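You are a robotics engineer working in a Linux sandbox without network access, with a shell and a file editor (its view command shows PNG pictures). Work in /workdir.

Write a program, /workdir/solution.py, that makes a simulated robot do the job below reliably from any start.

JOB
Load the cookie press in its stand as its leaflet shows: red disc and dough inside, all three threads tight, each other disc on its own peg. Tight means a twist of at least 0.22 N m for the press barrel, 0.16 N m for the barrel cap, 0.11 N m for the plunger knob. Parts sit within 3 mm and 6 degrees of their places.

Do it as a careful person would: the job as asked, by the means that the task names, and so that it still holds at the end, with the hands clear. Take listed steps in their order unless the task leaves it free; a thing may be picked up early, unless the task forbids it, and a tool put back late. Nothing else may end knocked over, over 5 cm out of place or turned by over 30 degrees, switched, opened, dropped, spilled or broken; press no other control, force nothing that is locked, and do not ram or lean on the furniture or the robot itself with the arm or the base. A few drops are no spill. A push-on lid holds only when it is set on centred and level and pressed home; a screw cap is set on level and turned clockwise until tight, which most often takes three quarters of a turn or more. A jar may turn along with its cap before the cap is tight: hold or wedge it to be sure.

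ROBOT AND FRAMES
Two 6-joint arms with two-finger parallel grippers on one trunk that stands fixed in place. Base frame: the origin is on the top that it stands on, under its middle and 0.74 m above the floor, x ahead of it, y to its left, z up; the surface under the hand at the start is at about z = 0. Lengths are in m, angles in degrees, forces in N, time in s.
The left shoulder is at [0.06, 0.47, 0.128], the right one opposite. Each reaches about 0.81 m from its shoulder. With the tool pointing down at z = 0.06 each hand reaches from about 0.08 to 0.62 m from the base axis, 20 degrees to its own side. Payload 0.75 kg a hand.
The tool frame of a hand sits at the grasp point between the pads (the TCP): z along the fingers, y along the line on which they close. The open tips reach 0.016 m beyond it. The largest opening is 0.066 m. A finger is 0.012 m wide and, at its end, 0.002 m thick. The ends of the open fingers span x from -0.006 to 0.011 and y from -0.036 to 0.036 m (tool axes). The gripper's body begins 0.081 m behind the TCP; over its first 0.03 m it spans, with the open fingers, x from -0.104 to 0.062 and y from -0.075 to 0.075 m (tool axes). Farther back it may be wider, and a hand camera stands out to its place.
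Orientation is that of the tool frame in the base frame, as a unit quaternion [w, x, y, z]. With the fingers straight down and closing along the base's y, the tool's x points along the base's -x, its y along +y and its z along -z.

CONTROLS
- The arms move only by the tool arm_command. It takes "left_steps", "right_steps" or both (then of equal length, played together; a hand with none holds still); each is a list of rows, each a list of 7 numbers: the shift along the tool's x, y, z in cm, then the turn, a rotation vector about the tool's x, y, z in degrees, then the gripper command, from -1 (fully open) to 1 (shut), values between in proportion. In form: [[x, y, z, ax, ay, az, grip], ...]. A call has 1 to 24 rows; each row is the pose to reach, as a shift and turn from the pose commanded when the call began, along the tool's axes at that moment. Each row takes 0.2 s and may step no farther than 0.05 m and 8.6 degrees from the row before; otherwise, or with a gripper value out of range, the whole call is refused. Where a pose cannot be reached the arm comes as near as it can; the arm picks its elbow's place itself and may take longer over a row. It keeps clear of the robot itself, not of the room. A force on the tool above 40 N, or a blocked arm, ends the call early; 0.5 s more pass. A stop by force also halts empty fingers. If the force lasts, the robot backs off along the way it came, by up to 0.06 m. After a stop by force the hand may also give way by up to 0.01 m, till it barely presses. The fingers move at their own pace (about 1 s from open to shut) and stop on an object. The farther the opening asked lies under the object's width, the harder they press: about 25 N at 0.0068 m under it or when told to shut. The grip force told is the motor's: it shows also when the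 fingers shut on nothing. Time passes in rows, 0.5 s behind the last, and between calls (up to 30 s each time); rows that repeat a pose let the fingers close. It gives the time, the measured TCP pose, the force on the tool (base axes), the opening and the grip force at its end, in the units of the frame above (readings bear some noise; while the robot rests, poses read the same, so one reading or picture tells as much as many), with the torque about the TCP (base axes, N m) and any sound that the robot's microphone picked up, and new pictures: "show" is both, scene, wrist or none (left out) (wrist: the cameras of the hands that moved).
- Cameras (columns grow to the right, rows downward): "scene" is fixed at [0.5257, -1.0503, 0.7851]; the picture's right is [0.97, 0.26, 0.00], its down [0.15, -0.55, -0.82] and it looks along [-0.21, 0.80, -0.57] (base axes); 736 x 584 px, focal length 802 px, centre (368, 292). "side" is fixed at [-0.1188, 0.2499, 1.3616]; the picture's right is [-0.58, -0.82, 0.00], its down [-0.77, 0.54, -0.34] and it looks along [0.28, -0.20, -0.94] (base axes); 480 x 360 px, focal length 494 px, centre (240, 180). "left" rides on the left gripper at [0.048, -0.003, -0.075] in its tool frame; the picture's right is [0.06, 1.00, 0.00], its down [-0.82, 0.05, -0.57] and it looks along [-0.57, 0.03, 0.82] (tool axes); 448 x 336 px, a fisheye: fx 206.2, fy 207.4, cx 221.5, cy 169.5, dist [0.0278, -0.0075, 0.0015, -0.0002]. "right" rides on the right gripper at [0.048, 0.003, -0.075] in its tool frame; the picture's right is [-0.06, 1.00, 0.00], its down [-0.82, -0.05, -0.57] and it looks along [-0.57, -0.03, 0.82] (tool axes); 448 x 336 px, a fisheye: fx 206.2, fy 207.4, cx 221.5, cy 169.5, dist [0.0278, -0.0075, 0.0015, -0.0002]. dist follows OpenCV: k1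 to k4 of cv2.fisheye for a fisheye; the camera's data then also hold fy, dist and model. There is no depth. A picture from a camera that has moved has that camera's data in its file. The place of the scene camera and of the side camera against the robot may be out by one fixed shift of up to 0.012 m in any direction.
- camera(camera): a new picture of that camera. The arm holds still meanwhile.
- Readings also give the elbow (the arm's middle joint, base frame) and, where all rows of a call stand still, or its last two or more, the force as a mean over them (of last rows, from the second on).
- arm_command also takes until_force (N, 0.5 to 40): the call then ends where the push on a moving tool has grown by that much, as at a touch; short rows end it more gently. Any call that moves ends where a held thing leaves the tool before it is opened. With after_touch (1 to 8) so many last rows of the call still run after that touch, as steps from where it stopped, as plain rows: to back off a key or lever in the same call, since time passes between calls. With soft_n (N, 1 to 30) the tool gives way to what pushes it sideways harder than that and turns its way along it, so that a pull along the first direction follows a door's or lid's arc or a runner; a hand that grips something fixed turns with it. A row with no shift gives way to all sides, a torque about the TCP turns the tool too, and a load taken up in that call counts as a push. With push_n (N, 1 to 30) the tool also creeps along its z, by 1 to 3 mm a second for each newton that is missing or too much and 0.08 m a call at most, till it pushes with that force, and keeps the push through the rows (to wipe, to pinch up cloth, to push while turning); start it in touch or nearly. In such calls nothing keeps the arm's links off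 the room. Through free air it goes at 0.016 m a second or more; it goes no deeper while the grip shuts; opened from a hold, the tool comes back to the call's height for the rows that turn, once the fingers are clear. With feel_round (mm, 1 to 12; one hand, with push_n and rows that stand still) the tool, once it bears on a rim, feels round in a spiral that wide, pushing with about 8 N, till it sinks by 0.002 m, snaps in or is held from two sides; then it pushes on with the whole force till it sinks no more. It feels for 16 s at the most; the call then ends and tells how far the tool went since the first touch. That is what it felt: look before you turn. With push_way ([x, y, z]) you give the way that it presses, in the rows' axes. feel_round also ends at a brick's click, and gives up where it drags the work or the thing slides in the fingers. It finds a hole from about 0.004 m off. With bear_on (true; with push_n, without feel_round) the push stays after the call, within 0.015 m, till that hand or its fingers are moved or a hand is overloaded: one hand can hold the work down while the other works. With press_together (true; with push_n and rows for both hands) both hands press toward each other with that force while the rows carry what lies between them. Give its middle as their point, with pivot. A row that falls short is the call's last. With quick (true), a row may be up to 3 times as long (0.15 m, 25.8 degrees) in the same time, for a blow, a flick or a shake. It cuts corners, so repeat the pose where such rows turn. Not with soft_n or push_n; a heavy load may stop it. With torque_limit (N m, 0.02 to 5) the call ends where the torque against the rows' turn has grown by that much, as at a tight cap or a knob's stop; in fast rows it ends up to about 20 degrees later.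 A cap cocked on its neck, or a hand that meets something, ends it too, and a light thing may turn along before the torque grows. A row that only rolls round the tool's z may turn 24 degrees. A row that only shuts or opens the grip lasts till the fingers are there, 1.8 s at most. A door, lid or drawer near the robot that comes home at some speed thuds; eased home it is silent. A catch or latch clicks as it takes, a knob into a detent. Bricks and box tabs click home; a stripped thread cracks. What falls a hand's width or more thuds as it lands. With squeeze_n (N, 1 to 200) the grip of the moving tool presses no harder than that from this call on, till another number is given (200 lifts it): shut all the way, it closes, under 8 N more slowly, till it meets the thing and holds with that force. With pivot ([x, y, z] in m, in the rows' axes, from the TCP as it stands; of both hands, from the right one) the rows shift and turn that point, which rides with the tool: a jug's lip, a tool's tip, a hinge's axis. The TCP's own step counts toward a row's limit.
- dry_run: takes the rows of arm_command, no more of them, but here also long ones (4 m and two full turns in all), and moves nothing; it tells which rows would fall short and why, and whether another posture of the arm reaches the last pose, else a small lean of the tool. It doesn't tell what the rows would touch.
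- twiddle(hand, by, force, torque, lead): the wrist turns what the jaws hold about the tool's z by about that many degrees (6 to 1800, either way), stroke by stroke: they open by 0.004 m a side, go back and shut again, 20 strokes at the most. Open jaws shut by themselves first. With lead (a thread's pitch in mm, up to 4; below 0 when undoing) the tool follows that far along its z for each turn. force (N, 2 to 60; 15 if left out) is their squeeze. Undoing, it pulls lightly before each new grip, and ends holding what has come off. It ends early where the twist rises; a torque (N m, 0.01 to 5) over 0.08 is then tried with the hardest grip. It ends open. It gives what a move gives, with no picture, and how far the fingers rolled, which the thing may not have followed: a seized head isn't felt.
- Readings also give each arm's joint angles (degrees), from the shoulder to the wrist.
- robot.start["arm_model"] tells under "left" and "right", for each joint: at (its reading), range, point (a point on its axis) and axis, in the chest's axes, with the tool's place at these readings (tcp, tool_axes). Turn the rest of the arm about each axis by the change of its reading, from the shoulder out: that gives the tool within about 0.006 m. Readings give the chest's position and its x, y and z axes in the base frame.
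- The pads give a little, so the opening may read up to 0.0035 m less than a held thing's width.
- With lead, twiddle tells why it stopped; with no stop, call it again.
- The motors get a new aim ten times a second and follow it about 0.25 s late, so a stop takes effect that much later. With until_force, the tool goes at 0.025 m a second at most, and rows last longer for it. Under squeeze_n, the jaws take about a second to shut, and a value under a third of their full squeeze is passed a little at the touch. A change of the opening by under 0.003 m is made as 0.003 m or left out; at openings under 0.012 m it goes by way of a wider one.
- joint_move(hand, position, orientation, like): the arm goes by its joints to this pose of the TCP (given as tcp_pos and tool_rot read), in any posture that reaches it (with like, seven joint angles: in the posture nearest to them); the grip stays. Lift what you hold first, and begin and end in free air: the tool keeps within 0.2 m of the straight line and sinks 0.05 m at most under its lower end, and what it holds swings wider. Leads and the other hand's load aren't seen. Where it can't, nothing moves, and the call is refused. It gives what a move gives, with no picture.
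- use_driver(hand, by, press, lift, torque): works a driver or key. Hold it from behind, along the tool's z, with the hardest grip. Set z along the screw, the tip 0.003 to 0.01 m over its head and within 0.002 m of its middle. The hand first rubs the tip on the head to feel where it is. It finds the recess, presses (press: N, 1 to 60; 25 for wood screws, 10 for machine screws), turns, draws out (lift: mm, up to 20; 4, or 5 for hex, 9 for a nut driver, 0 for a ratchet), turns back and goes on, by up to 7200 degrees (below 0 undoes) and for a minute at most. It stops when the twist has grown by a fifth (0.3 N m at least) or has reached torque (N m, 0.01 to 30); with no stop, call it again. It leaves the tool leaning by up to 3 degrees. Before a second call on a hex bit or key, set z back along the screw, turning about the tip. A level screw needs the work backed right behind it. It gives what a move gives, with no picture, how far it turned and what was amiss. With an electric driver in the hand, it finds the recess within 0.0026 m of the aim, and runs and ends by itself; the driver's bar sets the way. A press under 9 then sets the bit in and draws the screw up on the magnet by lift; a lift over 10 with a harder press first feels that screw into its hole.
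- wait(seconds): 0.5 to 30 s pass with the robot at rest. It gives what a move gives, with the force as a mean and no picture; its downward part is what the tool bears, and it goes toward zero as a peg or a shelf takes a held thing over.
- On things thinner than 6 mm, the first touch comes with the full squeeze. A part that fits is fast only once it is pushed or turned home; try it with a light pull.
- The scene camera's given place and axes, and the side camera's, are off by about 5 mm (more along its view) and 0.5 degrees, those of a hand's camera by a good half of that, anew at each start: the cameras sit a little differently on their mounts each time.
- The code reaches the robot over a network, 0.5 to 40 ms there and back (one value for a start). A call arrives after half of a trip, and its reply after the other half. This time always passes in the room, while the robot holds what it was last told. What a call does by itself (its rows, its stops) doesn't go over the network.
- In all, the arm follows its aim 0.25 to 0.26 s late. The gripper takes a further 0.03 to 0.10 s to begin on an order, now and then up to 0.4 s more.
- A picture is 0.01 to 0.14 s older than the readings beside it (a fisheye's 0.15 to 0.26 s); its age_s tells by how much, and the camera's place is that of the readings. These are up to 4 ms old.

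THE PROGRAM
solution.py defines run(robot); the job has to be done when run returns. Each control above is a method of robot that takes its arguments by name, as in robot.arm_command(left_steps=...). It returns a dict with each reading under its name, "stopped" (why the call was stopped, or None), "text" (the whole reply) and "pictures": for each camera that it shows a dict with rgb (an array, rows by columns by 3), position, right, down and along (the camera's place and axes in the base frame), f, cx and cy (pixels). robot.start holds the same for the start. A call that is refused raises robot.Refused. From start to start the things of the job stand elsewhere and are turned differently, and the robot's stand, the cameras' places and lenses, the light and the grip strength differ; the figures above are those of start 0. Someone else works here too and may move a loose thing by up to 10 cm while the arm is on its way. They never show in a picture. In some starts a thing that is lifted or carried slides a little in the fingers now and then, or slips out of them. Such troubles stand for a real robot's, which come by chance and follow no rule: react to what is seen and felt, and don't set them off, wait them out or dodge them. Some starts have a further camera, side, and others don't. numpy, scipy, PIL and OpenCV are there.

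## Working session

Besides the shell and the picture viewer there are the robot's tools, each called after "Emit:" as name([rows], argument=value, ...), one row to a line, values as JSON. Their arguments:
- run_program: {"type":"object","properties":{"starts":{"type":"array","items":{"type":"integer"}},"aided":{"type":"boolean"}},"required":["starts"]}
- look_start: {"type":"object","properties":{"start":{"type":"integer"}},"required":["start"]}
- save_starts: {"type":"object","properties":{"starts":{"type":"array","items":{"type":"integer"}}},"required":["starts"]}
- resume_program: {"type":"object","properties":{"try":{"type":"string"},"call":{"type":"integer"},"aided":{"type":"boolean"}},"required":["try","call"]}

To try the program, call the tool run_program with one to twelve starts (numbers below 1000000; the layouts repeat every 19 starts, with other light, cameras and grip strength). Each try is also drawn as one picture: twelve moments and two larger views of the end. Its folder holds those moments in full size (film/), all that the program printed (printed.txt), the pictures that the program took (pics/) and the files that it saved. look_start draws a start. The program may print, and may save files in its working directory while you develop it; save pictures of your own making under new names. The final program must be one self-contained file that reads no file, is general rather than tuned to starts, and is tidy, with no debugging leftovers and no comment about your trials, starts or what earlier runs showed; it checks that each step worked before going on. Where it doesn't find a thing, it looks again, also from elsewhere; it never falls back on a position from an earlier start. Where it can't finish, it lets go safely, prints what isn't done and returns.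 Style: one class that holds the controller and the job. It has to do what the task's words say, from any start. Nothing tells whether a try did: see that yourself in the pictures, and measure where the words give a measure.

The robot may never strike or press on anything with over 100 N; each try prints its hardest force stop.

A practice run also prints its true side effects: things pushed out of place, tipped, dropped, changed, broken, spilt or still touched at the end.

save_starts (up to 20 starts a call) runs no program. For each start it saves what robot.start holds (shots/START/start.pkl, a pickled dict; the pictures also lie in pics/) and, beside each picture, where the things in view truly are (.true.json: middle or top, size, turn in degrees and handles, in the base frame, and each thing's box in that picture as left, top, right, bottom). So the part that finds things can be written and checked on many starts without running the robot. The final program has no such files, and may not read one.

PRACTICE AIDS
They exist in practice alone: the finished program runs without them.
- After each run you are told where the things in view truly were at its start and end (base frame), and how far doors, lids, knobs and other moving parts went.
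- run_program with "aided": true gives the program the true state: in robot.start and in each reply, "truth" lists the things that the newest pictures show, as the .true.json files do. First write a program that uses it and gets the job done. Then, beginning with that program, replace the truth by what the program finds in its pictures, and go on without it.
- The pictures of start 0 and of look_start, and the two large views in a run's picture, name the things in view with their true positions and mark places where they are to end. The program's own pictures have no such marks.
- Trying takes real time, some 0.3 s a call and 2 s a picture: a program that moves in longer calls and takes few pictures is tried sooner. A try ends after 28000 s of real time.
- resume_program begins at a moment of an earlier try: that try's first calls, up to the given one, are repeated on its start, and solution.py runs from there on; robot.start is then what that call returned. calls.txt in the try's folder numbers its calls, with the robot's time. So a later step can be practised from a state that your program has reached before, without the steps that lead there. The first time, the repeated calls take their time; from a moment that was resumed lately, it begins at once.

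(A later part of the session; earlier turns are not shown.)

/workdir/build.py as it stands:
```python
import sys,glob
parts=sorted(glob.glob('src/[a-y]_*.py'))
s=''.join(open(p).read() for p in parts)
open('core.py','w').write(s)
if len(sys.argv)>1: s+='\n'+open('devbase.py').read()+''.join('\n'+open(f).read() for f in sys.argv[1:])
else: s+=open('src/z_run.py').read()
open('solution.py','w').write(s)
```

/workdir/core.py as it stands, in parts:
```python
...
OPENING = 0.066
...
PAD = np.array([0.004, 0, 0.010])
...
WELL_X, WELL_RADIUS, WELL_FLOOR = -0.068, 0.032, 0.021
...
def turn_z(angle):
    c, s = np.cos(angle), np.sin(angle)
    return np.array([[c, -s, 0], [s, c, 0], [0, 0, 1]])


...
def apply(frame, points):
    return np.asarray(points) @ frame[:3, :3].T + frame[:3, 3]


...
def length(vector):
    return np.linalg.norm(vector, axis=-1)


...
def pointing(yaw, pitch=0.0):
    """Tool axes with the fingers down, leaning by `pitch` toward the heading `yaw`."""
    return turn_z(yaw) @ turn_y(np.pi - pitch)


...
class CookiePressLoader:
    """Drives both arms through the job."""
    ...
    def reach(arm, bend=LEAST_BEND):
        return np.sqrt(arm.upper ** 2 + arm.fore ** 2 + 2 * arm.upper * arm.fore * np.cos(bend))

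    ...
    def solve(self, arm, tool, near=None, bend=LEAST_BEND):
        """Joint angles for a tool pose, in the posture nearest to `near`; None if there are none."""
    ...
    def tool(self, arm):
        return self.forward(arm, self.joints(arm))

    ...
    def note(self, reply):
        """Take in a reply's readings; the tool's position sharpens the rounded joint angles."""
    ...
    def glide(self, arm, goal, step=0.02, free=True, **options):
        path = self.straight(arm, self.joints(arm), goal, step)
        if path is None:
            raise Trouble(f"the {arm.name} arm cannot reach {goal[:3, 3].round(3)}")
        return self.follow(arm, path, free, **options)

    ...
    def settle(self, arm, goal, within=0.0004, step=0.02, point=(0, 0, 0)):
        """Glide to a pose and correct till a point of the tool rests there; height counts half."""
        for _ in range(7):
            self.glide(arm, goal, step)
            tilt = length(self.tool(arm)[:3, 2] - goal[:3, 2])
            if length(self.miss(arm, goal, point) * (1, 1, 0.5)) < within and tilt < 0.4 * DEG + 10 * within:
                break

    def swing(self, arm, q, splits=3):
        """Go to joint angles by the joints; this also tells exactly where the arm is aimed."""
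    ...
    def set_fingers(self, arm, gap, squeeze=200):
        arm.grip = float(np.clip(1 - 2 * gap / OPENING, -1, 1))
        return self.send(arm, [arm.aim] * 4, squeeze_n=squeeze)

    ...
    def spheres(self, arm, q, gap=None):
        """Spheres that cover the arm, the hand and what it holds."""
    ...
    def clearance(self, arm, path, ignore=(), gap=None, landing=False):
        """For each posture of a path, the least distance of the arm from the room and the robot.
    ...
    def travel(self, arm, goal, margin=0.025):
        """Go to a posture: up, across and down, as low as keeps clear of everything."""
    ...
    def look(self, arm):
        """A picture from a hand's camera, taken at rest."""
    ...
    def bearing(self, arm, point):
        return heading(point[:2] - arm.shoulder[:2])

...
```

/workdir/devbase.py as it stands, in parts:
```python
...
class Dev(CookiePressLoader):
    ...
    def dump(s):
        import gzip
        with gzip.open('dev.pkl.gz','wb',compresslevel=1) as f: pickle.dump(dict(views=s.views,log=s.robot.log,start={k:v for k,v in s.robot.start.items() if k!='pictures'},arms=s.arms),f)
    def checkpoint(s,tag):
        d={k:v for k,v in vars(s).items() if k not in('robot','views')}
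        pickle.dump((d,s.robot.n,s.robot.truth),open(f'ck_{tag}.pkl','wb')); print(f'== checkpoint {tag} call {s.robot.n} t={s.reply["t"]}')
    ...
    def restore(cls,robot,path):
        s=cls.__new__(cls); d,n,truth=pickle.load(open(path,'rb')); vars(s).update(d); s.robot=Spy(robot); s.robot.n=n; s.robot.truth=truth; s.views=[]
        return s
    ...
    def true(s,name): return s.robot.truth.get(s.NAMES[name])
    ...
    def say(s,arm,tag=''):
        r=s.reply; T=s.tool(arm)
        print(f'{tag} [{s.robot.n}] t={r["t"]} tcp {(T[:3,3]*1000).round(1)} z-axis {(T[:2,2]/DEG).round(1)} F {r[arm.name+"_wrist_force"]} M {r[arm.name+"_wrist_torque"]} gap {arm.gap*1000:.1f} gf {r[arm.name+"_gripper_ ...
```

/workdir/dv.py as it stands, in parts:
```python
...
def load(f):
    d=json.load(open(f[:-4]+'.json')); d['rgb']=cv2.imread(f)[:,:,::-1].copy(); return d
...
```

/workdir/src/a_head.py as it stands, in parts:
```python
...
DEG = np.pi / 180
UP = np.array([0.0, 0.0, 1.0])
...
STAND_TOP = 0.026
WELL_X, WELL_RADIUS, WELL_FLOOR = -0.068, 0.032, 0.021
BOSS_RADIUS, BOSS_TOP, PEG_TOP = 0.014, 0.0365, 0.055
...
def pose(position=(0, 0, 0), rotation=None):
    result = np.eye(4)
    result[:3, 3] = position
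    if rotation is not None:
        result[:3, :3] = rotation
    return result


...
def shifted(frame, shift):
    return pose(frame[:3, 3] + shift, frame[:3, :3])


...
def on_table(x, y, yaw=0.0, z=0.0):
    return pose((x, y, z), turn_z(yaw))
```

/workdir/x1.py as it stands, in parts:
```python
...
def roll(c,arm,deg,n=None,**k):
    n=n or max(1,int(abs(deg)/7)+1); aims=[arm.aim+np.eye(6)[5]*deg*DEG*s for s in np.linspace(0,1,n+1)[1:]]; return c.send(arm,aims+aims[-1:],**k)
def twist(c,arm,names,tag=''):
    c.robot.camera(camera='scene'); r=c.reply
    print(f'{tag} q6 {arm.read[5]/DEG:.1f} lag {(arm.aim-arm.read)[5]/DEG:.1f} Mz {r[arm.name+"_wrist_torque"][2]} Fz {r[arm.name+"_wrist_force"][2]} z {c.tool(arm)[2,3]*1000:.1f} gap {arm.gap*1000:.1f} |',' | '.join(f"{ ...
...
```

```bash
cd /workdir && cat x1.py && cat lib2.py t11.py
```

```text
def grasp_tool(foot,h,yaw,pitch=0): 
    R=pointing(yaw,pitch); return pose(foot+h*UP-R@PAD,R)
def restand(c,arm):
    v,sg=c.find_stand(arm); r=fit([v],stand_shape,on_table(*sg.pose[:2,3],heading(sg.pose[:,0])),[.005,.005,1e-4,1e-4,1e-4,.05]); c.stand=on_table(*r.pose[:2,3],heading(r.pose[:,0])); print('stand',c.stand[:2,3]*1000,c.true('stand')['centre'])
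def raw(c,arm,rows,**k):
    r=c.robot.arm_command(**{arm.name+'_steps':[[*x,arm.grip] for x in rows]},**k); arm.aim=None; c.note(r); return r
def refine(c,arm,name,tool,up=.06):
    c.travel(arm,c.solve(arm,shifted(tool,up*UP))); v=c.look(arm); v.tag=name; c.views[-1]['tag']=name
    F=c.true_frame(name); r=fit([v],part_shape(name),F,[.005,.005,.0005,1e-4,1e-4,.05 if name=='barrel' else 1e-4]); print(name,'seen',(r.pose[:3,3]-F[:3,3])*1000,round(r.share,2))
    c.places[name]=r.pose; return r.pose
def pick(c,arm,name,h,yaw=None,pitch=0,squeeze=200,gap=OPENING,up=.06):
    F=c.true_frame(name); yaw=c.bearing(arm,F[:3,3]) if yaw is None else yaw
    c.set_fingers(arm,gap)
    F=refine(c,arm,name,grasp_tool(F[:3,3],h,yaw,pitch),up); g=grasp_tool(F[:3,3],h,yaw,pitch)
    c.settle(arm,shifted(g,(PARTS[name].height-h+.012)*UP),.001); c.say(arm,'above')
    c.settle(arm,g,.001,step=.01); c.say(arm,'at'); print(c.miss(arm,g)*1000)
    c.set_fingers(arm,0,squeeze); c.say(arm,'shut'); arm.held=name; arm.grasp=inverse(c.tool(arm))@F; arm.grasp[1,3]-=apply(arm.grasp,h*UP)[1]
    c.glide(arm,shifted(g,.05*UP)); c.say(arm,'lifted'); inhand(c,arm)
def inhand(c,arm):
    v=c.look(arm); c.views[-1]['tag']='held'; T=c.tool(arm)
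    r=fit([v],part_shape(arm.held),T@arm.grasp,[.002,.002,.001,.03,.03,1e-4]); G=inverse(T)@r.pose
    print('in hand',as_nudge(inverse(arm.grasp)@G)[3:]/DEG,'tool-frame foot',G[:3,3]*1000,'was',arm.grasp[:3,3]*1000,round(r.share,2),round(r.visible)); t=c.true_frame(arm.held); print('   true foot',t[:3,3]*1000,'believed',(T@arm.grasp)[:3,3]*1000,'tilt',c.true(arm.held)['tilt'])
def over(c,arm,P,yaw=None):
    """tool pose that puts the held part's foot at P, upright, keeping the grasp's pitch"""
    axis=arm.grasp[:3,2]; pitch=np.arctan2(-axis[0],-axis[2]); R=pointing(c.bearing(arm,P) if yaw is None else yaw,pitch)
    return pose(P-R@arm.grasp[:3,3],R)
def release(c,arm,up=.05,gap=OPENING):
    c.places[arm.held]=c.tool(arm)@arm.grasp; c.set_fingers(arm,gap); c.say(arm,'open'); arm.held=None
    c.glide(arm,shifted(c.tool(arm),up*UP)); c.say(arm,'clear')
def well(c,z=0): return apply(c.stand,(WELL_X,0,z))
Z=[0]*6
def putdown(c,arm,P,yaw=None):
    g=over(c,arm,np.array(P,float),yaw); c.travel(arm,c.solve(arm,shifted(g,.03*UP))); c.settle(arm,shifted(g,.006*UP),.002); c.glide(arm,shifted(g,-.003*UP),step=.004,free=False); c.say(arm,'down'); release(c,arm)
def cmp(c,arm,tag=''):
    c.robot.camera(camera=arm.name); t=c.true(arm.held); T=c.tool(arm); mid=np.array(t['centre'])+[-.0018,.0006,-.0005]
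    print('   ',tag,f't={c.reply["t"]}','true mid in tool',apply(inverse(T),mid)*1000,'believed',apply(arm.grasp,(0,0,PARTS[arm.held].height/2))*1000,'tilt',t['tilt'],'yaw',t['yaw'],'gap',round(arm.gap*1000,1))
def see_ring(c,arm):
    v=c.look(arm); c.views[-1]['tag']='ring'; F=c.true_frame('ring'); r=fit([v],part_shape('ring'),F,[.005,.005,.0003,1e-4,1e-4,1e-4]); print('ring seen',(r.pose[:3,3]-F[:3,3])*1000,round(r.share,2)); c.places['ring']=r.pose; return r.pose[:3,3].copy()
def ease(c,arm,F,radius,way,depth,tilt=8*DEG,back=.003,over=.0015,log=True):
    """F: part frame, upright, with its foot at the rim; way: horizontal unit vector of the low edge"""
    edge=F[:3,3]+radius*way; axis=np.cross(UP,way); G=inverse(arm.grasp)
    def at(a,s,z): return pose(edge+s*way+z*UP,turn(axis*a))@pose(-edge)@F@G
    def run(keys,n):
        path=[c.joints(arm)]
        for a,b in zip(keys,keys[1:]):
            for k in np.linspace(a,b,n+1)[1:]: path.append(c.solve(arm,at(*k),path[-1]))
        c.follow(arm,path[1:],free=False)
        if log: P=c.tool(arm)@arm.grasp; print('    ',(P[:3,3]-F[:3,3])*1000,'tilt',P[:2,2]/DEG,c.reply[arm.name+'_wrist_force'])
    c.settle(arm,at(tilt,-back,.004),.0008,point=arm.grasp[:3,3])
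    run([(tilt,-back,.004),(tilt,-back,-.004)],3)
    run([(tilt,-back,-.004),(tilt,over,-.006)],4)
    run([(tilt,over,-.006),(0,over,-.006)],6)
    run([(0,over,-.006),(0,over/2,-depth)],3)
def roll(c,arm,deg,n=None,**k):
    n=n or max(1,int(abs(deg)/7)+1); aims=[arm.aim+np.eye(6)[5]*deg*DEG*s for s in np.linspace(0,1,n+1)[1:]]; return c.send(arm,aims+aims[-1:],**k)
def twist(c,arm,names,tag=''):
    c.robot.camera(camera='scene'); r=c.reply
    print(f'{tag} q6 {arm.read[5]/DEG:.1f} lag {(arm.aim-arm.read)[5]/DEG:.1f} Mz {r[arm.name+"_wrist_torque"][2]} Fz {r[arm.name+"_wrist_force"][2]} z {c.tool(arm)[2,3]*1000:.1f} gap {arm.gap*1000:.1f} |',' | '.join(f"{n} {c.true(n)['yaw']:.0f} {c.true(n)['foot_top_z'][0]} t{c.true(n)['tilt']}" for n in names))
def topgrasp(c,arm,name,h,spin,gap=OPENING,squeeze=200,up=.05):
    c.robot.camera(camera='scene'); t=c.true(name); P=np.array([t['centre'][0]-.0018,t['centre'][1]+.0006,t['centre'][2]-PARTS[name].height/2]); c.places[name]=pose(P)
    R_=pointing(c.bearing(arm,P))@turn_z(spin*DEG); g=pose(P+h*UP-R_@np.array([.001,0,.010]),R_); c.set_fingers(arm,gap)
    c.travel(arm,c.solve(arm,shifted(g,up*UP))); c.look(arm); c.settle(arm,g,.0006,step=.01); c.set_fingers(arm,0,squeeze); c.say(arm,'shut'); return g
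import gzip,pickle,sys,glob,numpy as np,cv2
from core import *
np.set_printoptions(suppress=True, linewidth=200, precision=2)
def rundir(n): return glob.glob(f'runs/{int(n):03d}_*')[0]
def loadrun(n):
    d=pickle.load(gzip.open(rundir(n)+'/dev.pkl.gz'))
    V=[]
    for v in d['views']:
        v=SimpleNamespace(**v); v.rgb=v.rgb.astype(np.float32); v.free=v.free.astype(np.float32); V.append(v)
    d['views']=V; return d
def sheet(ims,cols,out='v/a.png'):
    h=max(i.shape[0] for i in ims);w=max(i.shape[1] for i in ims); W=np.zeros((h*((len(ims)+cols-1)//cols),w*cols,3),np.uint8)
    for k,im in enumerate(ims): W[k//cols*h:k//cols*h+im.shape[0],k%cols*w:k%cols*w+im.shape[1]]=np.clip(im,0,255)
    cv2.imwrite(out,W[:,:,::-1])
def crop(v,P,half=60,scale=4,draw=None,label=None,gain=1):
    """zoomed crop round point P, upright; draw: list of (points,colour)"""
    c=project(v,np.array(P,float)); M=np.array([[-scale,0,scale*(c[0]+half)],[0,-scale,scale*(c[1]+half)]],float)
    im=cv2.warpAffine(np.clip(v.rgb*gain,0,255).astype(np.uint8),M,(int(2*half*scale),)*2,flags=cv2.INTER_CUBIC)
    for pts,col in draw or []:
        if len(pts):
            for p in project(v,np.array(pts))@M[:,:2].T+M[:,2]: cv2.circle(im,(int(p[0]*16),int(p[1]*16)),14,col,-1,cv2.LINE_AA,4)
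    if label: cv2.putText(im,str(label),(3,14),0,.5,(255,255,0),1,cv2.LINE_AA)
    return im
from lib2 import *
d=loadrun(sys.argv[1]); V=d['views']
if len(sys.argv)>2: V=[v for v in V if str(v.n) in sys.argv[2:]]
sheet([crop(v,apply(v.tool,(0,0,.02)),110,2.2,label=f"{v.n} {getattr(v,'tag','')}",gain=1.2) for v in V[-12:]],4)
```

View /workdir/start0/pics/000_scene.png

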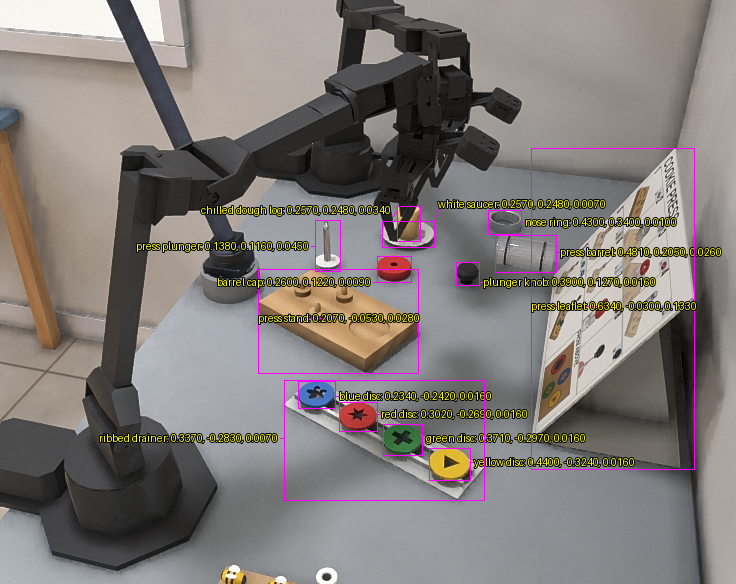

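```bash
cd /workdir && ls runs | tail -12 && cat e4.py && ls runs/024_start0 && cat runs/024_start0/printed.txt | tail -40; ls v | head -50
```

```text
014_start0
015_start0
016_start0
017_start0
018_start0
019_start0
020_start0
021_start0
022_start0
023_start0
024_start0
025_start0
def run(robot):
    c=Dev.restore(robot,'/workdir/runs/023_start0/ck_top.pkl'); L,R=c.arms
    try:
        g=c.tool(R); c.glide(R,shifted(g,.009*UP),free=False)
        for k in range(9):
            g=g@on_table(0,0,30*DEG); c.glide(R,shifted(g,(.008-.001*k)*UP),free=False); twist(c,R,['barrel','ring'])
        c.glide(R,shifted(g,-.015*UP),free=False); twist(c,R,['barrel','ring'],'press')
        roll(c,R,-120); twist(c,R,['barrel','ring'],'back')
        roll(c,R,120); twist(c,R,['barrel','ring'],'on')
        c.glide(R,shifted(g,.015*UP),free=False); twist(c,R,['barrel','ring'],'lift')
    except Exception: traceback.print_exc(file=sys.stdout)
    c.dump()
calls.txt
ck_in.pkl
ck_top.pkl
dev.pkl.gz
film
film.png
pics
printed.txt
solution.py
seen [-1.52  0.58 -0.22] 0.5666666666666667
shut [188] t=186.1 tcp [495.  204.5  42. ] z-axis [-14.7   0.9] F [1.1, -0.4, -1.3] M [0.01, -0.01, -0.01] gap 51.7 gf 25.2 stop None
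     t=187.4 true mid in tool [-10.32  -1.55  16.57] believed [-10.49   0.    13.88] tilt 90 yaw 76.0 gap 51.7
REFUSED joint_move it found no way there; nothing moved {'position': [0.274, -0.065, 0.178], 'like': [65.788, 15.892, 0.0, 109.806, -18.315, -22.928, -167.313]}
     t=194.2 true mid in tool [-8.32  0.28 16.1 ] believed [-10.49   0.    13.88] tilt 1 yaw 105.0 gap 51.7
     [-0.44  4.45 -0.78] tilt [ 2.29 -7.97] [-0.4, -0.6, 0.6]
     [ 0.59 -1.09 -2.58] tilt [ 1.99 -7.94] [-1.8, 2.7, 1.1]
     [ 0.83 -0.42 -6.27] tilt [-0.13 -0.29] [0.3, -1.0, 0.6]
     [ 1.37 -2.14 -6.91] tilt [-0.4   0.49] [-0.7, 2.8, 5.4]
   truth barrel {'centre': [0.272, -0.082, 0.087], 'yaw': 105.0, 'tilt': 2, 'foot_top_z': [0.035, 0.138]}
== checkpoint in call 207 t=206.1
open [208] t=208.0 tcp [266.9 -69.   98.3] z-axis [ 14.6 -53.6] F [0.7, 0.8, 0.7] M [0.09, 0.0, -0.03] gap 65.8 gf 0.1 stop None
clear [209] t=209.6 tcp [267.  -69.6 155.1] z-axis [ 14.6 -53.5] F [-0.1, 0.5, -2.5] M [-0.06, 0.0, 0.02] gap 65.8 gf 0.0 stop None
   truth barrel {'centre': [0.271, -0.08, 0.086], 'yaw': 106.0, 'tilt': 0, 'foot_top_z': [0.036, 0.136]}
shut [223] t=226.0 tcp [267.8 -79.8 126.8] z-axis [0.2 0.2] F [1.1, 2.6, 0.0] M [0.17, -0.04, -0.04] gap 51.4 gf 24.9 stop None
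== checkpoint top call 223 t=226.0
 q6 -118.8 lag 0.1 Mz 0.04 Fz -0.3 z 127.3 gap 51.4 | barrel 76 0.036 t1 | ring -98 0.022 t1
 q6 -88.9 lag 0.2 Mz 0.02 Fz -0.1 z 127.5 gap 51.4 | barrel 46 0.036 t1 | ring -127 0.022 t1
 q6 -59.0 lag 0.3 Mz 0.01 Fz -0.1 z 127.7 gap 51.4 | barrel 17 0.036 t0 | ring -157 0.023 t0
 q6 -29.0 lag 0.3 Mz -0.01 Fz -0.1 z 127.6 gap 51.4 | barrel -13 0.036 t0 | ring 173 0.023 t0
 q6 1.1 lag 0.2 Mz 0.02 Fz 0.3 z 127.4 gap 51.4 | barrel -44 0.036 t1 | ring 143 0.022 t1
 q6 30.9 lag 0.4 Mz 0.01 Fz -0.9 z 127.5 gap 51.4 | barrel -73 0.036 t1 | ring 113 0.023 t1
 q6 60.9 lag 0.4 Mz 0.01 Fz -0.5 z 127.6 gap 51.4 | barrel -103 0.036 t1 | ring 83 0.023 t1
 q6 91.0 lag 0.3 Mz 0.05 Fz -1.5 z 127.7 gap 51.4 | barrel -133 0.036 t1 | ring 53 0.022 t1
 q6 120.9 lag 0.4 Mz 0.04 Fz -0.4 z 127.8 gap 51.4 | barrel -163 0.036 t1 | ring 23 0.023 t1
 q6 150.8 lag 0.5 Mz -0.04 Fz 0.0 z 127.8 gap 51.4 | barrel 167 0.036 t1 | ring -7 0.023 t1
a.png
b.png
cal3.pkl
l.png
m.png
```

View /workdir/v/l.png

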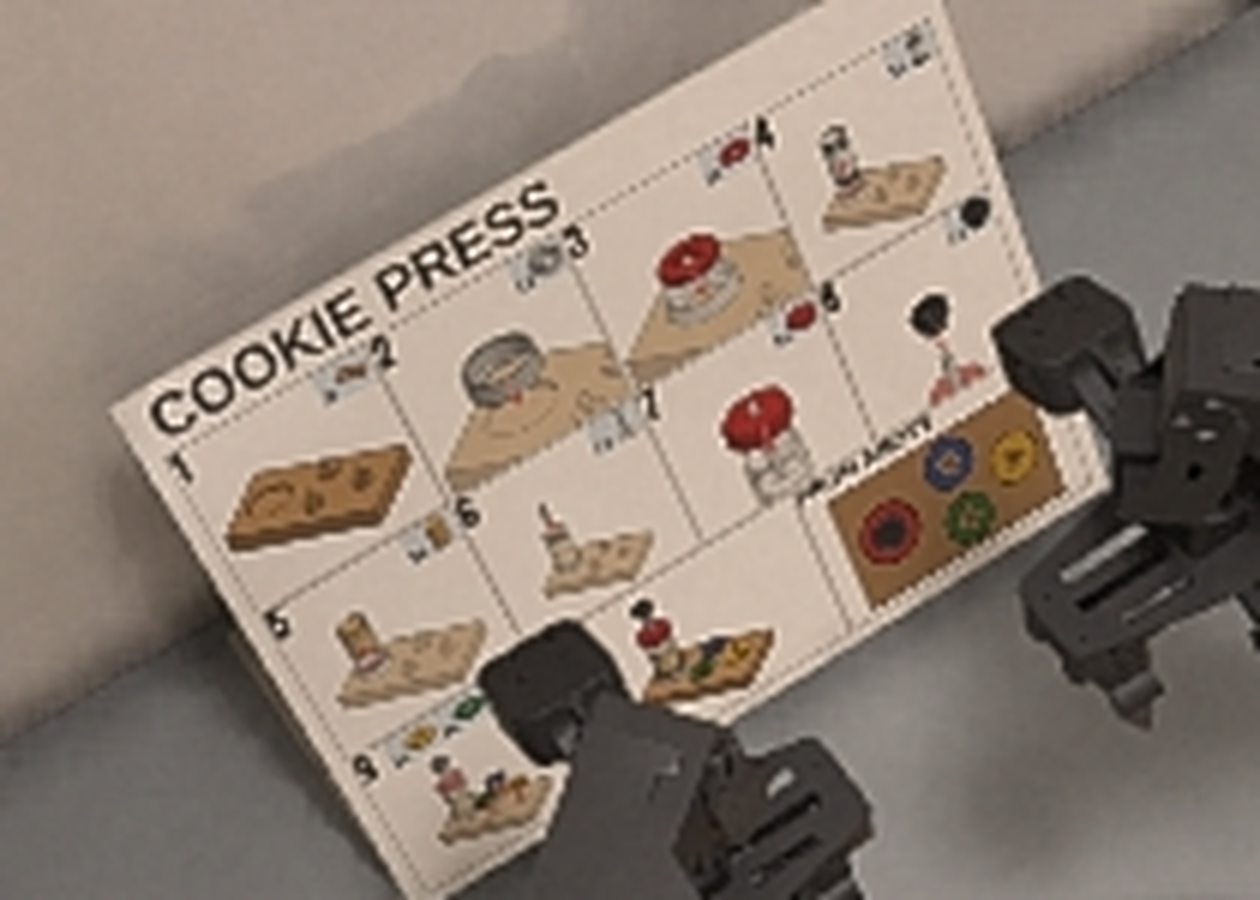

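```bash
cd /workdir && cat t6.py; cat shots/0/*scene.true.json 2>/dev/null | head -c 3000 || ls shots/0; ls shots/0 shots/0/pics
```

```text
from dv import *
def truth(i):
    T={}
    for f in glob.glob(f'shots/{i}/pics/*.true.json'):
        for t in json.load(open(f))['things']: T[t['name']]=t
    return T
if __name__=='__main__':
  out=[]
  for i in range(19):
    T=truth(i); t=T.get('press leaflet',dict(centre=[.634,.02,0],yaw=-90)); s=pickle.load(open(f'shots/{i}/start.pkl','rb'))
    u,v=np.meshgrid(np.linspace(0.0,.23,115),np.linspace(.42,-.04,75))
    P=np.stack([u,-.0965+v*.193,v*.265],-1)@Rz(t['yaw']).T+[*t['centre'][:2],0]
    row=[]
    for c in('scene','side','left','right'):
        cam=Cam(s['pictures'][c]); uv=cam.proj(P).astype(np.float32); row.append(cv2.remap(cam.rgb,uv[...,0],uv[...,1],cv2.INTER_CUBIC))
    out.append(np.hstack(row))
  out.append(out[0]*0)
  cv2.imwrite('v/a.png',cv2.resize(np.vstack([np.hstack(out[k:k+2]) for k in range(0,20,2)]),None,fx=1.5,fy=1.5)[:,:,::-1])
shots/0:
pics
start.pkl

shots/0/pics:
000_left.json
000_left.png
000_left.true.json
000_right.json
000_right.png
000_right.true.json
000_scene.json
000_scene.png
000_scene.true.json
000_side.json
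000_side.png
000_side.true.json
```

```bash
cd /workdir && sed -i 's/-0.068, 0.032, 0.021/-0.068, 0.032, 0.022/' src/a_head.py && cat > e4.py <<'EOF'
def run(robot):
    c=Dev.restore(robot,'/workdir/runs/024_start0/ck_top.pkl'); L,R=c.arms
    try:
        g=c.tool(R); N=['barrel','ring','stand']
        for press in (.008,.012,.016):
            g=pose(np.r_[g[:2,3],c.tool(R)[2,3]],g[:3,:3])
            c.glide(R,shifted(g,-press*UP),free=False); twist(c,R,N,f'press {press}')
            for k in range(9):
                roll(c,R,32); twist(c,R,N)
            g=pose(np.r_[g[:2,3],c.tool(R)[2,3]],g[:3,:3]); g2=g@on_table(0,0,288*DEG)
            c.glide(R,g2,free=False); c.set_fingers(R,.062); twist(c,R,N,'open')
            roll(c,R,-288); g[2,3]=.125; c.settle(R,g,.001); c.set_fingers(R,0); twist(c,R,N,'shut')
    except Exception: traceback.print_exc(file=sys.stdout)
    c.dump()
EOF
python3 build.py x1.py e4.py
```

```text
(no output)
```

Emit:
resume_program(try="024_start0", call=223, aided=true)

```text
start 0: the program ran to its end; ended at 326 s after 90 calls; force stops 0; side effects: press barrel is still touched; picture: runs/026_start0/film.png
truly, at the start (base frame, m): press stand middle [0.207, -0.053, 0.028], turned 155.0 degrees; nose ring middle [0.43, 0.34, 0.01], turned -38.0 degrees; blue disc middle [0.234, -0.242, 0.016], turned -112.0 degrees; red disc middle [0.302, -0.269, 0.016], turned -112.0 degrees; green disc middle [0.371, -0.297, 0.016], turned -112.0 degrees; yellow disc middle [0.44, -0.324, 0.016], turned -112.0 degrees; chilled dough log middle [0.257, 0.248, 0.034], turned -75.0 degrees; press plunger middle [0.138, 0.116, 0.045], turned 68.0 degrees; press barrel middle [0.481, 0.205, 0.026], turned -3.0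 degrees; barrel cap middle [0.26, 0.122, 0.009], turned 176.0 degrees; plunger knob middle [0.39, 0.127, 0.016], turned -73.0 degrees; white saucer middle [0.257, 0.248, 0.007], turned -75.0 degrees; ribbed drainer middle [0.337, -0.283, 0.007], turned -112.0 degrees; press leaflet middle [0.634, -0.03, 0.133], turned -90.0 degrees
truly, at the end (base frame, m): press stand middle [0.209, -0.051, 0.028], turned 155.0 degrees; nose ring middle [0.27, -0.08, 0.033], turned -33.0 degrees; blue disc middle [0.234, -0.242, 0.016], turned -112.0 degrees; red disc middle [0.269, -0.08, 0.029], turned -50.0 degrees; green disc middle [0.371, -0.297, 0.016], turned -112.0 degrees; yellow disc middle [0.44, -0.324, 0.016], turned -112.0 degrees; chilled dough log middle [0.257, 0.248, 0.034], turned -75.0 degrees; press plunger middle [0.138, 0.116, 0.045], turned 68.0 degrees; press barrel middle [0.27, -0.08, 0.082], turned -39.0 degrees; barrel cap middle [0.26, 0.122, 0.009], turned 176.0 degrees; plunger knob middle [0.39, 0.127, 0.016], turned -73.0 degrees; ribbed drainer middle [0.337, -0.283, 0.007], turned -112.0 degrees; white saucer middle [0.257, 0.248, 0.007], turned -75.0 degrees; press leaflet middle [0.634, -0.03, 0.133], turned -90.0 degrees
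 | stand 156 0.0 t0
 q6 -85.5 lag 0.5 Mz -0.02 Fz 19.6 z 124.8 gap 51.2 | barrel 116 0.033 t0 | ring -73 0.022 t0 | stand 156 0.0 t0
 q6 -53.6 lag 0.6 Mz 0.04 Fz 17.7 z 124.4 gap 51.2 | barrel 84 0.032 t0 | ring -73 0.022 t0 | stand 156 0.0 t0
 q6 -21.5 lag 0.5 Mz 0.05 Fz 17.7 z 123.8 gap 51.2 | barrel 52 0.032 t0 | ring -73 0.022 t0 | stand 156 0.0 t0
 q6 10.2 lag 0.8 Mz 0.05 Fz 16.4 z 123.3 gap 51.0 | barrel 20 0.032 t0 | ring -73 0.022 t0 | stand 156 0.0 t0
 q6 42.6 lag 0.4 Mz 0.04 Fz 15.2 z 122.7 gap 51.2 | barrel -12 0.032 t0 | ring -73 0.022 t0 | stand 156 0.0 t0
 q6 74.4 lag 0.6 Mz 0.04 Fz 14.3 z 121.9 gap 51.2 | barrel -44 0.031 t0 | ring -73 0.022 t0 | stand 156 0.0 t0
 q6 106.3 lag 0.7 Mz 0.09 Fz 15.4 z 121.5 gap 51.2 | barrel -76 0.031 t0 | ring -73 0.022 t0 | stand 156 0.0 t0
 q6 137.9 lag 1.1 Mz 0.17 Fz 12.6 z 120.1 gap 51.2 | barrel -107 0.031 t0 | ring -101 0.022 t0 | stand 156 0.0 t0
open q6 139.4 lag 0.2 Mz 0.02 Fz -0.2 z 119.6 gap 62.1 | barrel -108 0.031 t0 | ring -103 0.022 t0 | stand 156 0.0 t0
shut q6 -148.9 lag 0.1 Mz -0.01 Fz -0.4 z 128.0 gap 51.6 | barrel -109 0.033 t0 | ring -103 0.024 t0 | stand 156 0.0 t0
press 0.016 q6 -149.4 lag 0.6 Mz 0.06 Fz 17.4 z 122.1 gap 51.3 | barrel -110 0.031 t0 | ring -104 0.022 t0 | stand 156 0.0 t0
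 q6 -118.4 lag 1.6 Mz 0.22 Fz 12.3 z 117.7 gap 51.2 | barrel -141 0.031 t0 | ring -135 0.022 t0 | stand 156 0.0 t0
 q6 -85.9 lag 1.1 Mz 0.12 Fz 9.7 z 116.4 gap 51.3 | barrel -173 0.031 t0 | ring -167 0.022 t0 | stand 156 0.0 t0
 q6 -53.8 lag 1.0 Mz 0.12 Fz 9.5 z 115.6 gap 51.2 | barrel 154 0.031 t0 | ring 161 0.022 t0 | stand 156 0.0 t0
 q6 -22.0 lag 1.2 Mz 0.15 Fz 9.4 z 114.9 gap 51.2 | barrel 122 0.031 t0 | ring 129 0.022 t0 | stand 156 0.0 t0
 q6 10.4 lag 0.8 Mz 0.08 Fz 8.4 z 113.9 gap 51.2 | barrel 90 0.031 t0 | ring 96 0.022 t0 | stand 156 0.0 t0
 q6 42.6 lag 0.6 Mz 0.11 Fz 6.2 z 113.2 gap 51.2 | barrel 58 0.031 t0 | ring 64 0.022 t0 | stand 156 0.0 t0
 q6 74.4 lag 0.8 Mz 0.12 Fz 9.1 z 112.7 gap 51.2 | barrel 26 0.031 t0 | ring 32 0.022 t0 | stand 156 0.0 t0
 q6 106.7 lag 0.5 Mz 0.07 Fz 5.0 z 112.2 gap 51.2 | barrel -7 0.031 t0 | ring 0 0.022 t0 | stand 155 0.0 t0
 q6 138.4 lag 0.8 Mz 0.08 Fz 5.0 z 111.8 gap 51.2 | barrel -38 0.031 t0 | ring -32 0.022 t0 | stand 155 0.0 t0
open q6 138.9 lag 0.7 Mz 0.0 Fz 1.3 z 111.8 gap 62.2 | barrel -39 0.031 t0 | ring -33 0.022 t0 | stand 155 0.0 t0
shut q6 -149.1 lag 0.1 Mz 0.0 Fz -0.2 z 126.4 gap 51.7 | barrel -39 0.031 t0 | ring -33 0.022 t0 | stand 155 0.0 t0
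```

```bash
cd /workdir && head -24 runs/026_start0/printed.txt
```

```text
press 0.008 q6 -148.5 lag -0.2 Mz -0.04 Fz 16.3 z 125.4 gap 51.2 | barrel 107 0.035 t0 | ring -70 0.022 t0 | stand 156 0.0 t0
 q6 -117.5 lag 0.8 Mz 0.07 Fz 14.7 z 124.9 gap 51.2 | barrel 76 0.035 t0 | ring -71 0.022 t0 | stand 156 0.0 t0
 q6 -85.3 lag 0.6 Mz 0.03 Fz 14.0 z 124.5 gap 51.2 | barrel 44 0.035 t0 | ring -71 0.022 t0 | stand 156 0.0 t0
 q6 -53.3 lag 0.6 Mz 0.02 Fz 13.8 z 124.2 gap 51.2 | barrel 12 0.035 t0 | ring -71 0.022 t0 | stand 156 0.0 t0
 q6 -21.1 lag 0.4 Mz 0.03 Fz 13.5 z 124.1 gap 51.2 | barrel -20 0.034 t0 | ring -71 0.022 t0 | stand 156 0.0 t0
 q6 10.7 lag 0.6 Mz 0.05 Fz 14.0 z 123.6 gap 51.2 | barrel -52 0.034 t0 | ring -71 0.022 t0 | stand 156 0.0 t0
 q6 42.9 lag 0.4 Mz 0.05 Fz 12.7 z 123.1 gap 51.2 | barrel -84 0.034 t0 | ring -71 0.022 t0 | stand 156 0.0 t0
 q6 74.8 lag 0.5 Mz 0.02 Fz 13.3 z 122.6 gap 51.2 | barrel -115 0.034 t0 | ring -71 0.022 t0 | stand 156 0.0 t0
 q6 106.6 lag 0.7 Mz 0.04 Fz 11.1 z 122.3 gap 51.2 | barrel -147 0.033 t0 | ring -72 0.022 t0 | stand 156 0.0 t0
 q6 138.9 lag 0.4 Mz 0.07 Fz 10.0 z 121.9 gap 51.2 | barrel -180 0.033 t0 | ring -72 0.022 t0 | stand 156 0.0 t0
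open q6 139.5 lag 0.1 Mz -0.02 Fz 0.3 z 120.9 gap 62.1 | barrel -180 0.033 t0 | ring -72 0.022 t0 | stand 156 0.0 t0
shut q6 -148.8 lag -0.2 Mz 0.01 Fz 0.2 z 126.2 gap 51.2 | barrel -180 0.033 t0 | ring -72 0.022 t0 | stand 156 0.0 t0
press 0.012 q6 -148.9 lag -0.1 Mz -0.06 Fz 20.8 z 125.8 gap 51.2 | barrel -180 0.033 t0 | ring -72 0.022 t0 | stand 156 0.0 t0
 q6 -117.4 lag 0.4 Mz 0.05 Fz 20.9 z 125.3 gap 51.2 | barrel 148 0.033 t0 | ring -73 0.022 t0 | stand 156 0.0 t0
 q6 -85.5 lag 0.5 Mz -0.02 Fz 19.6 z 124.8 gap 51.2 | barrel 116 0.033 t0 | ring -73 0.022 t0 | stand 156 0.0 t0
 q6 -53.6 lag 0.6 Mz 0.04 Fz 17.7 z 124.4 gap 51.2 | barrel 84 0.032 t0 | ring -73 0.022 t0 | stand 156 0.0 t0
 q6 -21.5 lag 0.5 Mz 0.05 Fz 17.7 z 123.8 gap 51.2 | barrel 52 0.032 t0 | ring -73 0.022 t0 | stand 156 0.0 t0
 q6 10.2 lag 0.8 Mz 0.05 Fz 16.4 z 123.3 gap 51.0 | barrel 20 0.032 t0 | ring -73 0.022 t0 | stand 156 0.0 t0
 q6 42.6 lag 0.4 Mz 0.04 Fz 15.2 z 122.7 gap 51.2 | barrel -12 0.032 t0 | ring -73 0.022 t0 | stand 156 0.0 t0
 q6 74.4 lag 0.6 Mz 0.04 Fz 14.3 z 121.9 gap 51.2 | barrel -44 0.031 t0 | ring -73 0.022 t0 | stand 156 0.0 t0
 q6 106.3 lag 0.7 Mz 0.09 Fz 15.4 z 121.5 gap 51.2 | barrel -76 0.031 t0 | ring -73 0.022 t0 | stand 156 0.0 t0
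 q6 137.9 lag 1.1 Mz 0.17 Fz 12.6 z 120.1 gap 51.2 | barrel -107 0.031 t0 | ring -101 0.022 t0 | stand 156 0.0 t0
open q6 139.4 lag 0.2 Mz 0.02 Fz -0.2 z 119.6 gap 62.1 | barrel -108 0.031 t0 | ring -103 0.022 t0 | stand 156 0.0 t0
shut q6 -148.9 lag 0.1 Mz -0.01 Fz -0.4 z 128.0 gap 51.6 | barrel -109 0.033 t0 | ring -103 0.024 t0 | stand 156 0.0 t0
```

```bash
cd /workdir && tail -3 runs/026_start0/calls.txt | cut -c1-200 && cat > t13.py <<'EOF'
from lib2 import *
import pickle
d,n,truth=pickle.load(open('runs/024_start0/ck_top.pkl','rb'))
c=CookiePressLoader.__new__(CookiePressLoader); vars(c).update(d); L,R=c.arms
print(L.upper,L.fore,L.hand,L.shoulder,c.reach(L)); print({k:(v[:3,3]*1000).round() for k,v in c.places.items()})
W=apply(c.stand,(WELL_X,0,0)); print(W)
def hold(h,yaw,lean,pad=PAD):
    A=pointing(yaw,lean); return pose(W+h*UP-A@pad,A)
c.places.pop('ring',None); c.places.pop('red',None); c.places['barrel']=pose(W+.031*UP)
R.gap=.052; L.gap=.066
for lean in (45,50,55,60,65):
  for dy in (-45,-30,-15,0,15,30):
    T=hold(.038,c.bearing(L,W)+dy*DEG,lean*DEG); q=c.solve(L,T)
    if q is None: continue
    out=[c.clearance(L,[q],('arm','barrel'),landing=True)[0],c.clearance(L,[q],('arm',),landing=True)[0]]
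    for l2 in (0,10,20,30):
        q2=c.solve(R,hold(.119,c.bearing(R,W),l2*DEG)); A=c.spheres(L,q); B=c.spheres(R,q2)
        out.append((length(A[:,None,:3]-B[:,:3])-A[:,None,3]-B[:,3]).min())
    print(lean,dy,(q/DEG).round(),(np.array(out)*1000).round())
EOF
python3 t13.py
```

```text
311 324.6 s arm_command
312 326.1 s arm_command
313 326.1 s camera
0.3058975645538879 0.30003876416223285 0.19972503598697885 [0.06 0.47 0.13] 0.6040686041349075
{'ring': array([269., -78.,  22.]), 'barrel': array([269., -79.,  36.]), 'dough': array([257., 248.,   4.]), 'plunger': array([138., 116.,   0.]), 'cap': array([260., 122.,   0.]), 'knob': array([390., 127.,   1.]), 'red': array([270., -76.,  41.]), 'blue': array([ 234., -242.,   13.]), 'green': array([ 371., -297.,   13.]), 'yellow': array([ 440., -324.,   13.])}
[ 0.27 -0.08  0.  ]
45 -45 [-57.  38.  80. -53.  48.  89.] [  8.   4. -17.  -8.   1.   9.]
45 -30 [-60.  33.  89. -55.  33.  80.] [  3.   3. -17. -10.  -4.   4.]
45 -15 [-65.  30.  94. -49.  19.  62.] [  4.   4. -19. -16. -10.  -2.]
45 0 [-69.  29.  96.   0.  10.  -0.] [  8.   4. -23. -22. -16.  -8.]
45 15 [-74.  30.  94.  49.  19. -62.] [ -2.  -2. -25. -27. -22. -14.]
45 30 [-78.  33.  89.  55.  33. -80.] [ -2.  -2. -28. -29. -27. -19.]
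50 -45 [-56.  38.  83. -62.  48.  98.] [ 7.  4. -9.  1.  9. 18.]
50 -30 [-59.  33.  92. -69.  32.  94.] [ -1.  -1. -14.  -7.   2.  11.]
50 -15 [-64.  30.  98. -75.  16.  88.] [ -1.  -1. -23. -16.  -7.   3.]
50 0 [-69.  29. 100.   0.   1.   0.] [  6.   4. -32. -25. -16.  -5.]
50 15 [-75.  30.  98.  75.  16. -88.] [-10. -10. -38. -35. -25. -14.]
50 30 [-79.  33.  92.  69.  32. -94.] [-10. -10. -36. -41. -34. -24.]
55 -45 [-55.  38.  85. -70.  48. 106.] [ 5.  4.  1.  9. 18. 28.]
55 -30 [-59.  33.  95. -83.  33. 108.] [-5. -5. -9. -0. 10. 20.]
55 -15 [-64.  30. 101.  76. -17. -63.] [ -6.  -6. -21. -11.   0.  11.]
55 0 [-69.  29. 103.   0.  -7.   0.] [  4.   4. -33. -22. -10.   1.]
55 15 [-75.  30. 101. -76. -17.  63.] [-12. -12. -44. -33. -21. -10.]
55 30 [ -80.   33.   95.   83.   33. -108.] [-12. -12. -39. -41. -32. -22.]
60 -45 [-54.  39.  87. -79.  50. 114.] [ 4.  4.  9. 17. 28. 38.]
60 -30 [-58.  34.  97.  85. -35. -60.] [-10. -10.  -2.   9.  19.  30.]
60 -15 [-63.  30. 104.  57. -22. -43.] [-10. -10. -14.  -2.   9.  20.]
60 0 [-69.  29. 106.   0. -16.   0.] [ -1.  -1. -25. -13.  -2.   9.]
60 15 [-76.  30. 104. -57. -22.  43.] [-12. -12. -32. -23. -13.  -3.]
60 30 [-81.  34.  97. -85. -35.  60.] [-12. -12. -29. -28. -23. -14.]
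65 -45 [-53.  40.  88. -86.  53. 121.] [ 4.  4. 11. 23. 37. 44.]
65 -30 [-57.  35.  99.  75. -39. -50.] [-13. -13.   8.  19.  30.  39.]
65 -15 [-63.  32. 106.  45. -29. -31.] [-15. -15.  -4.   8.  19.  30.]
65 0 [-69.  30. 109.   0. -24.   0.] [ -6.  -6. -14.  -3.   8.  19.]
65 15 [-76.  32. 106. -45. -29.  31.] [-14. -14. -19. -11.  -2.   7.]
65 30 [-82.  35.  99. -75. -39.  50.] [-15. -15. -17. -15. -11.  -4.]
```

```bash
cd /workdir && cat >> x1.py <<'EOF'
def resync(c):
    for a in c.arms: a.aim=None
    c.note(c.robot.start)
def axis_tool(P,yaw,lean,pad=PAD,spin=0):
    A=pointing(yaw,lean)@turn_z(spin); return pose(P-A@pad,A)
def truexy(c,name,z=0):
    c.robot.camera(camera='scene'); t=c.true(name); return np.array([t['centre'][0]-.0018,t['centre'][1]+.0006,z])
def both(c,tag,names):
    c.note(c.robot.wait(seconds=.6)); r=c.reply; c.robot.camera(camera='scene')
    print(tag,' | '.join(f'{a.name[0]} q6 {a.read[5]/DEG:.1f} lag {(a.aim-a.read)[3:]/DEG} M {r[a.name+"_wrist_torque"]} F {r[a.name+"_wrist_force"]}' for a in c.arms),'|',' '.join(f"{n} {c.true(n)['yaw']:.0f} {c.true(n)['foot_top_z'][0]}" for n in names))
def about(P,a): return pose(P,turn_z(a))@pose(-P)
EOF
cat > e4.py <<'EOF'
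def run(robot):
    c=Dev.restore(robot,'/workdir/runs/024_start0/ck_top.pkl'); L,R=c.arms; c.robot.n=313; resync(c); R.grip=1
    try:
        N=['barrel','ring']
        c.places.pop('ring'); c.places.pop('red'); W=truexy(c,'barrel'); c.places['barrel']=pose(W+.031*UP)
        c.set_fingers(R,OPENING); c.glide(R,shifted(c.tool(R),.06*UP))
        g=axis_tool(W+.117*UP,c.bearing(R,W),20*DEG,np.array([.001,0,.01]))
        c.swing(R,c.solve(R,shifted(g,.05*UP))); c.settle(R,g,.0007); c.set_fingers(R,0); c.say(R,'shut')
        yaw=c.bearing(L,W)-45*DEG; h=axis_tool(W+.038*UP,yaw,52*DEG); back=-turn_z(yaw)[:,0]
        c.set_fingers(L,OPENING)
        c.travel(L,c.solve(L,shifted(h,.06*back+.04*UP))); c.look(L); c.settle(L,shifted(h,.03*back+.003*UP),.0007); c.look(L); c.settle(L,h,.0007,step=.008); c.say(L,'at'); c.look(L)
        c.set_fingers(L,0); c.say(L,'shut'); both(c,'held',N); c.checkpoint('hold')
        for k in range(1,13):
            c.glide(R,about(W,-2.5*k*DEG)@g,free=False); both(c,f'{2.5*k}',N)
    except Exception: traceback.print_exc(file=sys.stdout)
    c.dump()
EOF
python3 build.py x1.py e4.py
```

```text
(no output)
```

Emit:
resume_program(try="026_start0", call=313, aided=true)

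```text
start 0: the program ran to its end; ended at 384 s after 67 calls; force stops 0; side effects: press ring is still touched; press barrel is still touched; picture: runs/027_start0/film.png
truly, at the start (base frame, m): press stand middle [0.207, -0.053, 0.028], turned 155.0 degrees; nose ring middle [0.43, 0.34, 0.01], turned -38.0 degrees; blue disc middle [0.234, -0.242, 0.016], turned -112.0 degrees; red disc middle [0.302, -0.269, 0.016], turned -112.0 degrees; green disc middle [0.371, -0.297, 0.016], turned -112.0 degrees; yellow disc middle [0.44, -0.324, 0.016], turned -112.0 degrees; chilled dough log middle [0.257, 0.248, 0.034], turned -75.0 degrees; press plunger middle [0.138, 0.116, 0.045], turned 68.0 degrees; press barrel middle [0.481, 0.205, 0.026], turned -3.0 degrees; barrel cap middle [0.26, 0.122, 0.009], turned 176.0 degrees; plunger knob middle [0.39, 0.127, 0.016], turned -73.0 degrees; white saucer middle [0.257, 0.248, 0.007], turned -75.0 degrees; ribbed drainer middle [0.337, -0.283, 0.007], turned -112.0 degrees; press leaflet middle [0.634, -0.03, 0.133], turned -90.0 degrees
truly, at the end (base frame, m): press stand middle [0.208, -0.05, 0.028], turned 156.0 degrees; nose ring middle [0.269, -0.077, 0.036], turned -39.0 degrees; blue disc middle [0.234, -0.242, 0.016], turned -112.0 degrees; red disc middle [0.268, -0.077, 0.032], turned -58.0 degrees; green disc middle [0.371, -0.297, 0.016], turned -112.0 degrees; yellow disc middle [0.44, -0.324, 0.016], turned -112.0 degrees; chilled dough log middle [0.257, 0.248, 0.034], turned -75.0 degrees; press plunger middle [0.138, 0.116, 0.045], turned 68.0 degrees; press barrel middle [0.268, -0.077, 0.085], turned -49.0 degrees; barrel cap middle [0.26, 0.122, 0.009], turned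 176.0 degrees; plunger knob middle [0.39, 0.127, 0.016], turned -73.0 degrees; ribbed drainer middle [0.337, -0.283, 0.007], turned -112.0 degrees; white saucer middle [0.257, 0.248, 0.007], turned -75.0 degrees; press leaflet middle [0.634, -0.03, 0.133], turned -90.0 degrees
.16 -0.02  0.01] M [-0.01, 0.02, 0.0] F [1.2, -1.9, -0.2] | r q6 1.1 lag [ 0.05 -0.32  0.32] M [0.03, -0.01, 0.06] F [-0.1, 0.2, -0.3] | barrel -39 0.034 ring -33 0.025
== checkpoint hold call 344 t=357.5
2.5 l q6 103.3 lag [-0.37 -0.02 -0.49] M [0.0, 0.13, -0.19] F [1.7, -4.0, -0.4] | r q6 3.2 lag [-0.18 -0.03  1.93] M [0.0, 0.01, 0.17] F [0.1, 0.6, 7.6] | barrel -40 0.034 ring -34 0.025
5.0 l q6 103.9 lag [-0.45 -0.01 -1.09] M [0.02, 0.07, -0.34] F [2.3, -4.7, -0.2] | r q6 5.9 lag [-0.    0.3   2.89] M [0.13, -0.1, 0.44] F [-0.9, -0.3, 5.8] | barrel -41 0.034 ring -35 0.025
7.5 l q6 104.2 lag [-0.54 -0.03 -1.39] M [0.02, 0.06, -0.42] F [2.7, -2.8, -0.4] | r q6 8.7 lag [0.05 0.19 3.74] M [-0.03, 0.0, 0.49] F [-1.3, -3.2, 4.7] | barrel -43 0.034 ring -35 0.025
10.0 l q6 104.3 lag [-0.66 -0.   -1.49] M [0.04, 0.16, -0.5] F [2.4, -2.0, 0.3] | r q6 12.1 lag [-0.14 -0.25  3.96] M [0.03, -0.01, 0.58] F [-1.0, -1.4, 4.8] | barrel -45 0.034 ring -37 0.025
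12.5 l q6 104.4 lag [-0.66 -0.01 -1.59] M [0.14, 0.15, -0.57] F [2.2, -3.2, 0.6] | r q6 15.5 lag [0.32 0.17 4.14] M [-0.14, -0.04, 0.63] F [0.8, 0.2, 7.7] | barrel -46 0.034 ring -38 0.025
15.0 l q6 104.8 lag [-0.76 -0.03 -1.99] M [0.12, 0.11, -0.61] F [2.1, -3.4, 0.9] | r q6 18.7 lag [ 0.4  -0.03  4.49] M [0.0, -0.09, 0.69] F [-1.1, -0.7, 2.5] | barrel -48 0.034 ring -39 0.025
17.5 l q6 105.0 lag [-0.77 -0.11 -2.19] M [0.08, 0.12, -0.71] F [1.9, -3.2, 0.9] | r q6 21.1 lag [0.21 0.22 5.6 ] M [-0.11, -0.03, 0.85] F [-0.7, 0.4, 4.9] | barrel -49 0.034 ring -40 0.025
20.0 l q6 104.8 lag [-0.75 -0.1  -1.99] M [0.02, 0.01, -0.47] F [1.5, -2.6, -0.2] | r q6 27.0 lag [0.36 0.23 3.16] M [-0.06, -0.01, 0.55] F [0.4, 0.6, 4.0] | barrel -49 0.034 ring -40 0.025
22.5 l q6 104.4 lag [-0.85 -0.1  -1.59] M [-0.01, 0.0, -0.41] F [1.4, -1.3, -0.4] | r q6 30.5 lag [-0.    0.32  3.06] M [0.06, -0.04, 0.49] F [-1.0, -0.8, 2.9] | barrel -49 0.034 ring -40 0.025
25.0 l q6 104.2 lag [-0.86 -0.11 -1.39] M [0.01, 0.03, -0.39] F [2.6, -1.0, -0.1] | r q6 34.0 lag [-0.24 -0.1   2.91] M [0.04, 0.07, 0.38] F [-1.5, -1.7, 4.4] | barrel -49 0.034 ring -40 0.025
27.5 l q6 104.2 lag [-0.87 -0.12 -1.39] M [-0.02, -0.02, -0.27] F [1.3, -1.7, 0.5] | r q6 38.0 lag [-0.22  0.09  2.2 ] M [0.11, 0.05, 0.35] F [-1.7, -1.1, 2.7] | barrel -49 0.034 ring -40 0.025
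30.0 l q6 103.7 lag [-0.87 -0.12 -0.89] M [-0.04, -0.01, -0.23] F [1.0, -1.0, -0.6] | r q6 41.9 lag [-0.44  0.09  1.52] M [0.16, 0.08, 0.26] F [-1.5, -1.1, 2.0] | barrel -49 0.034 ring -39 0.025
```

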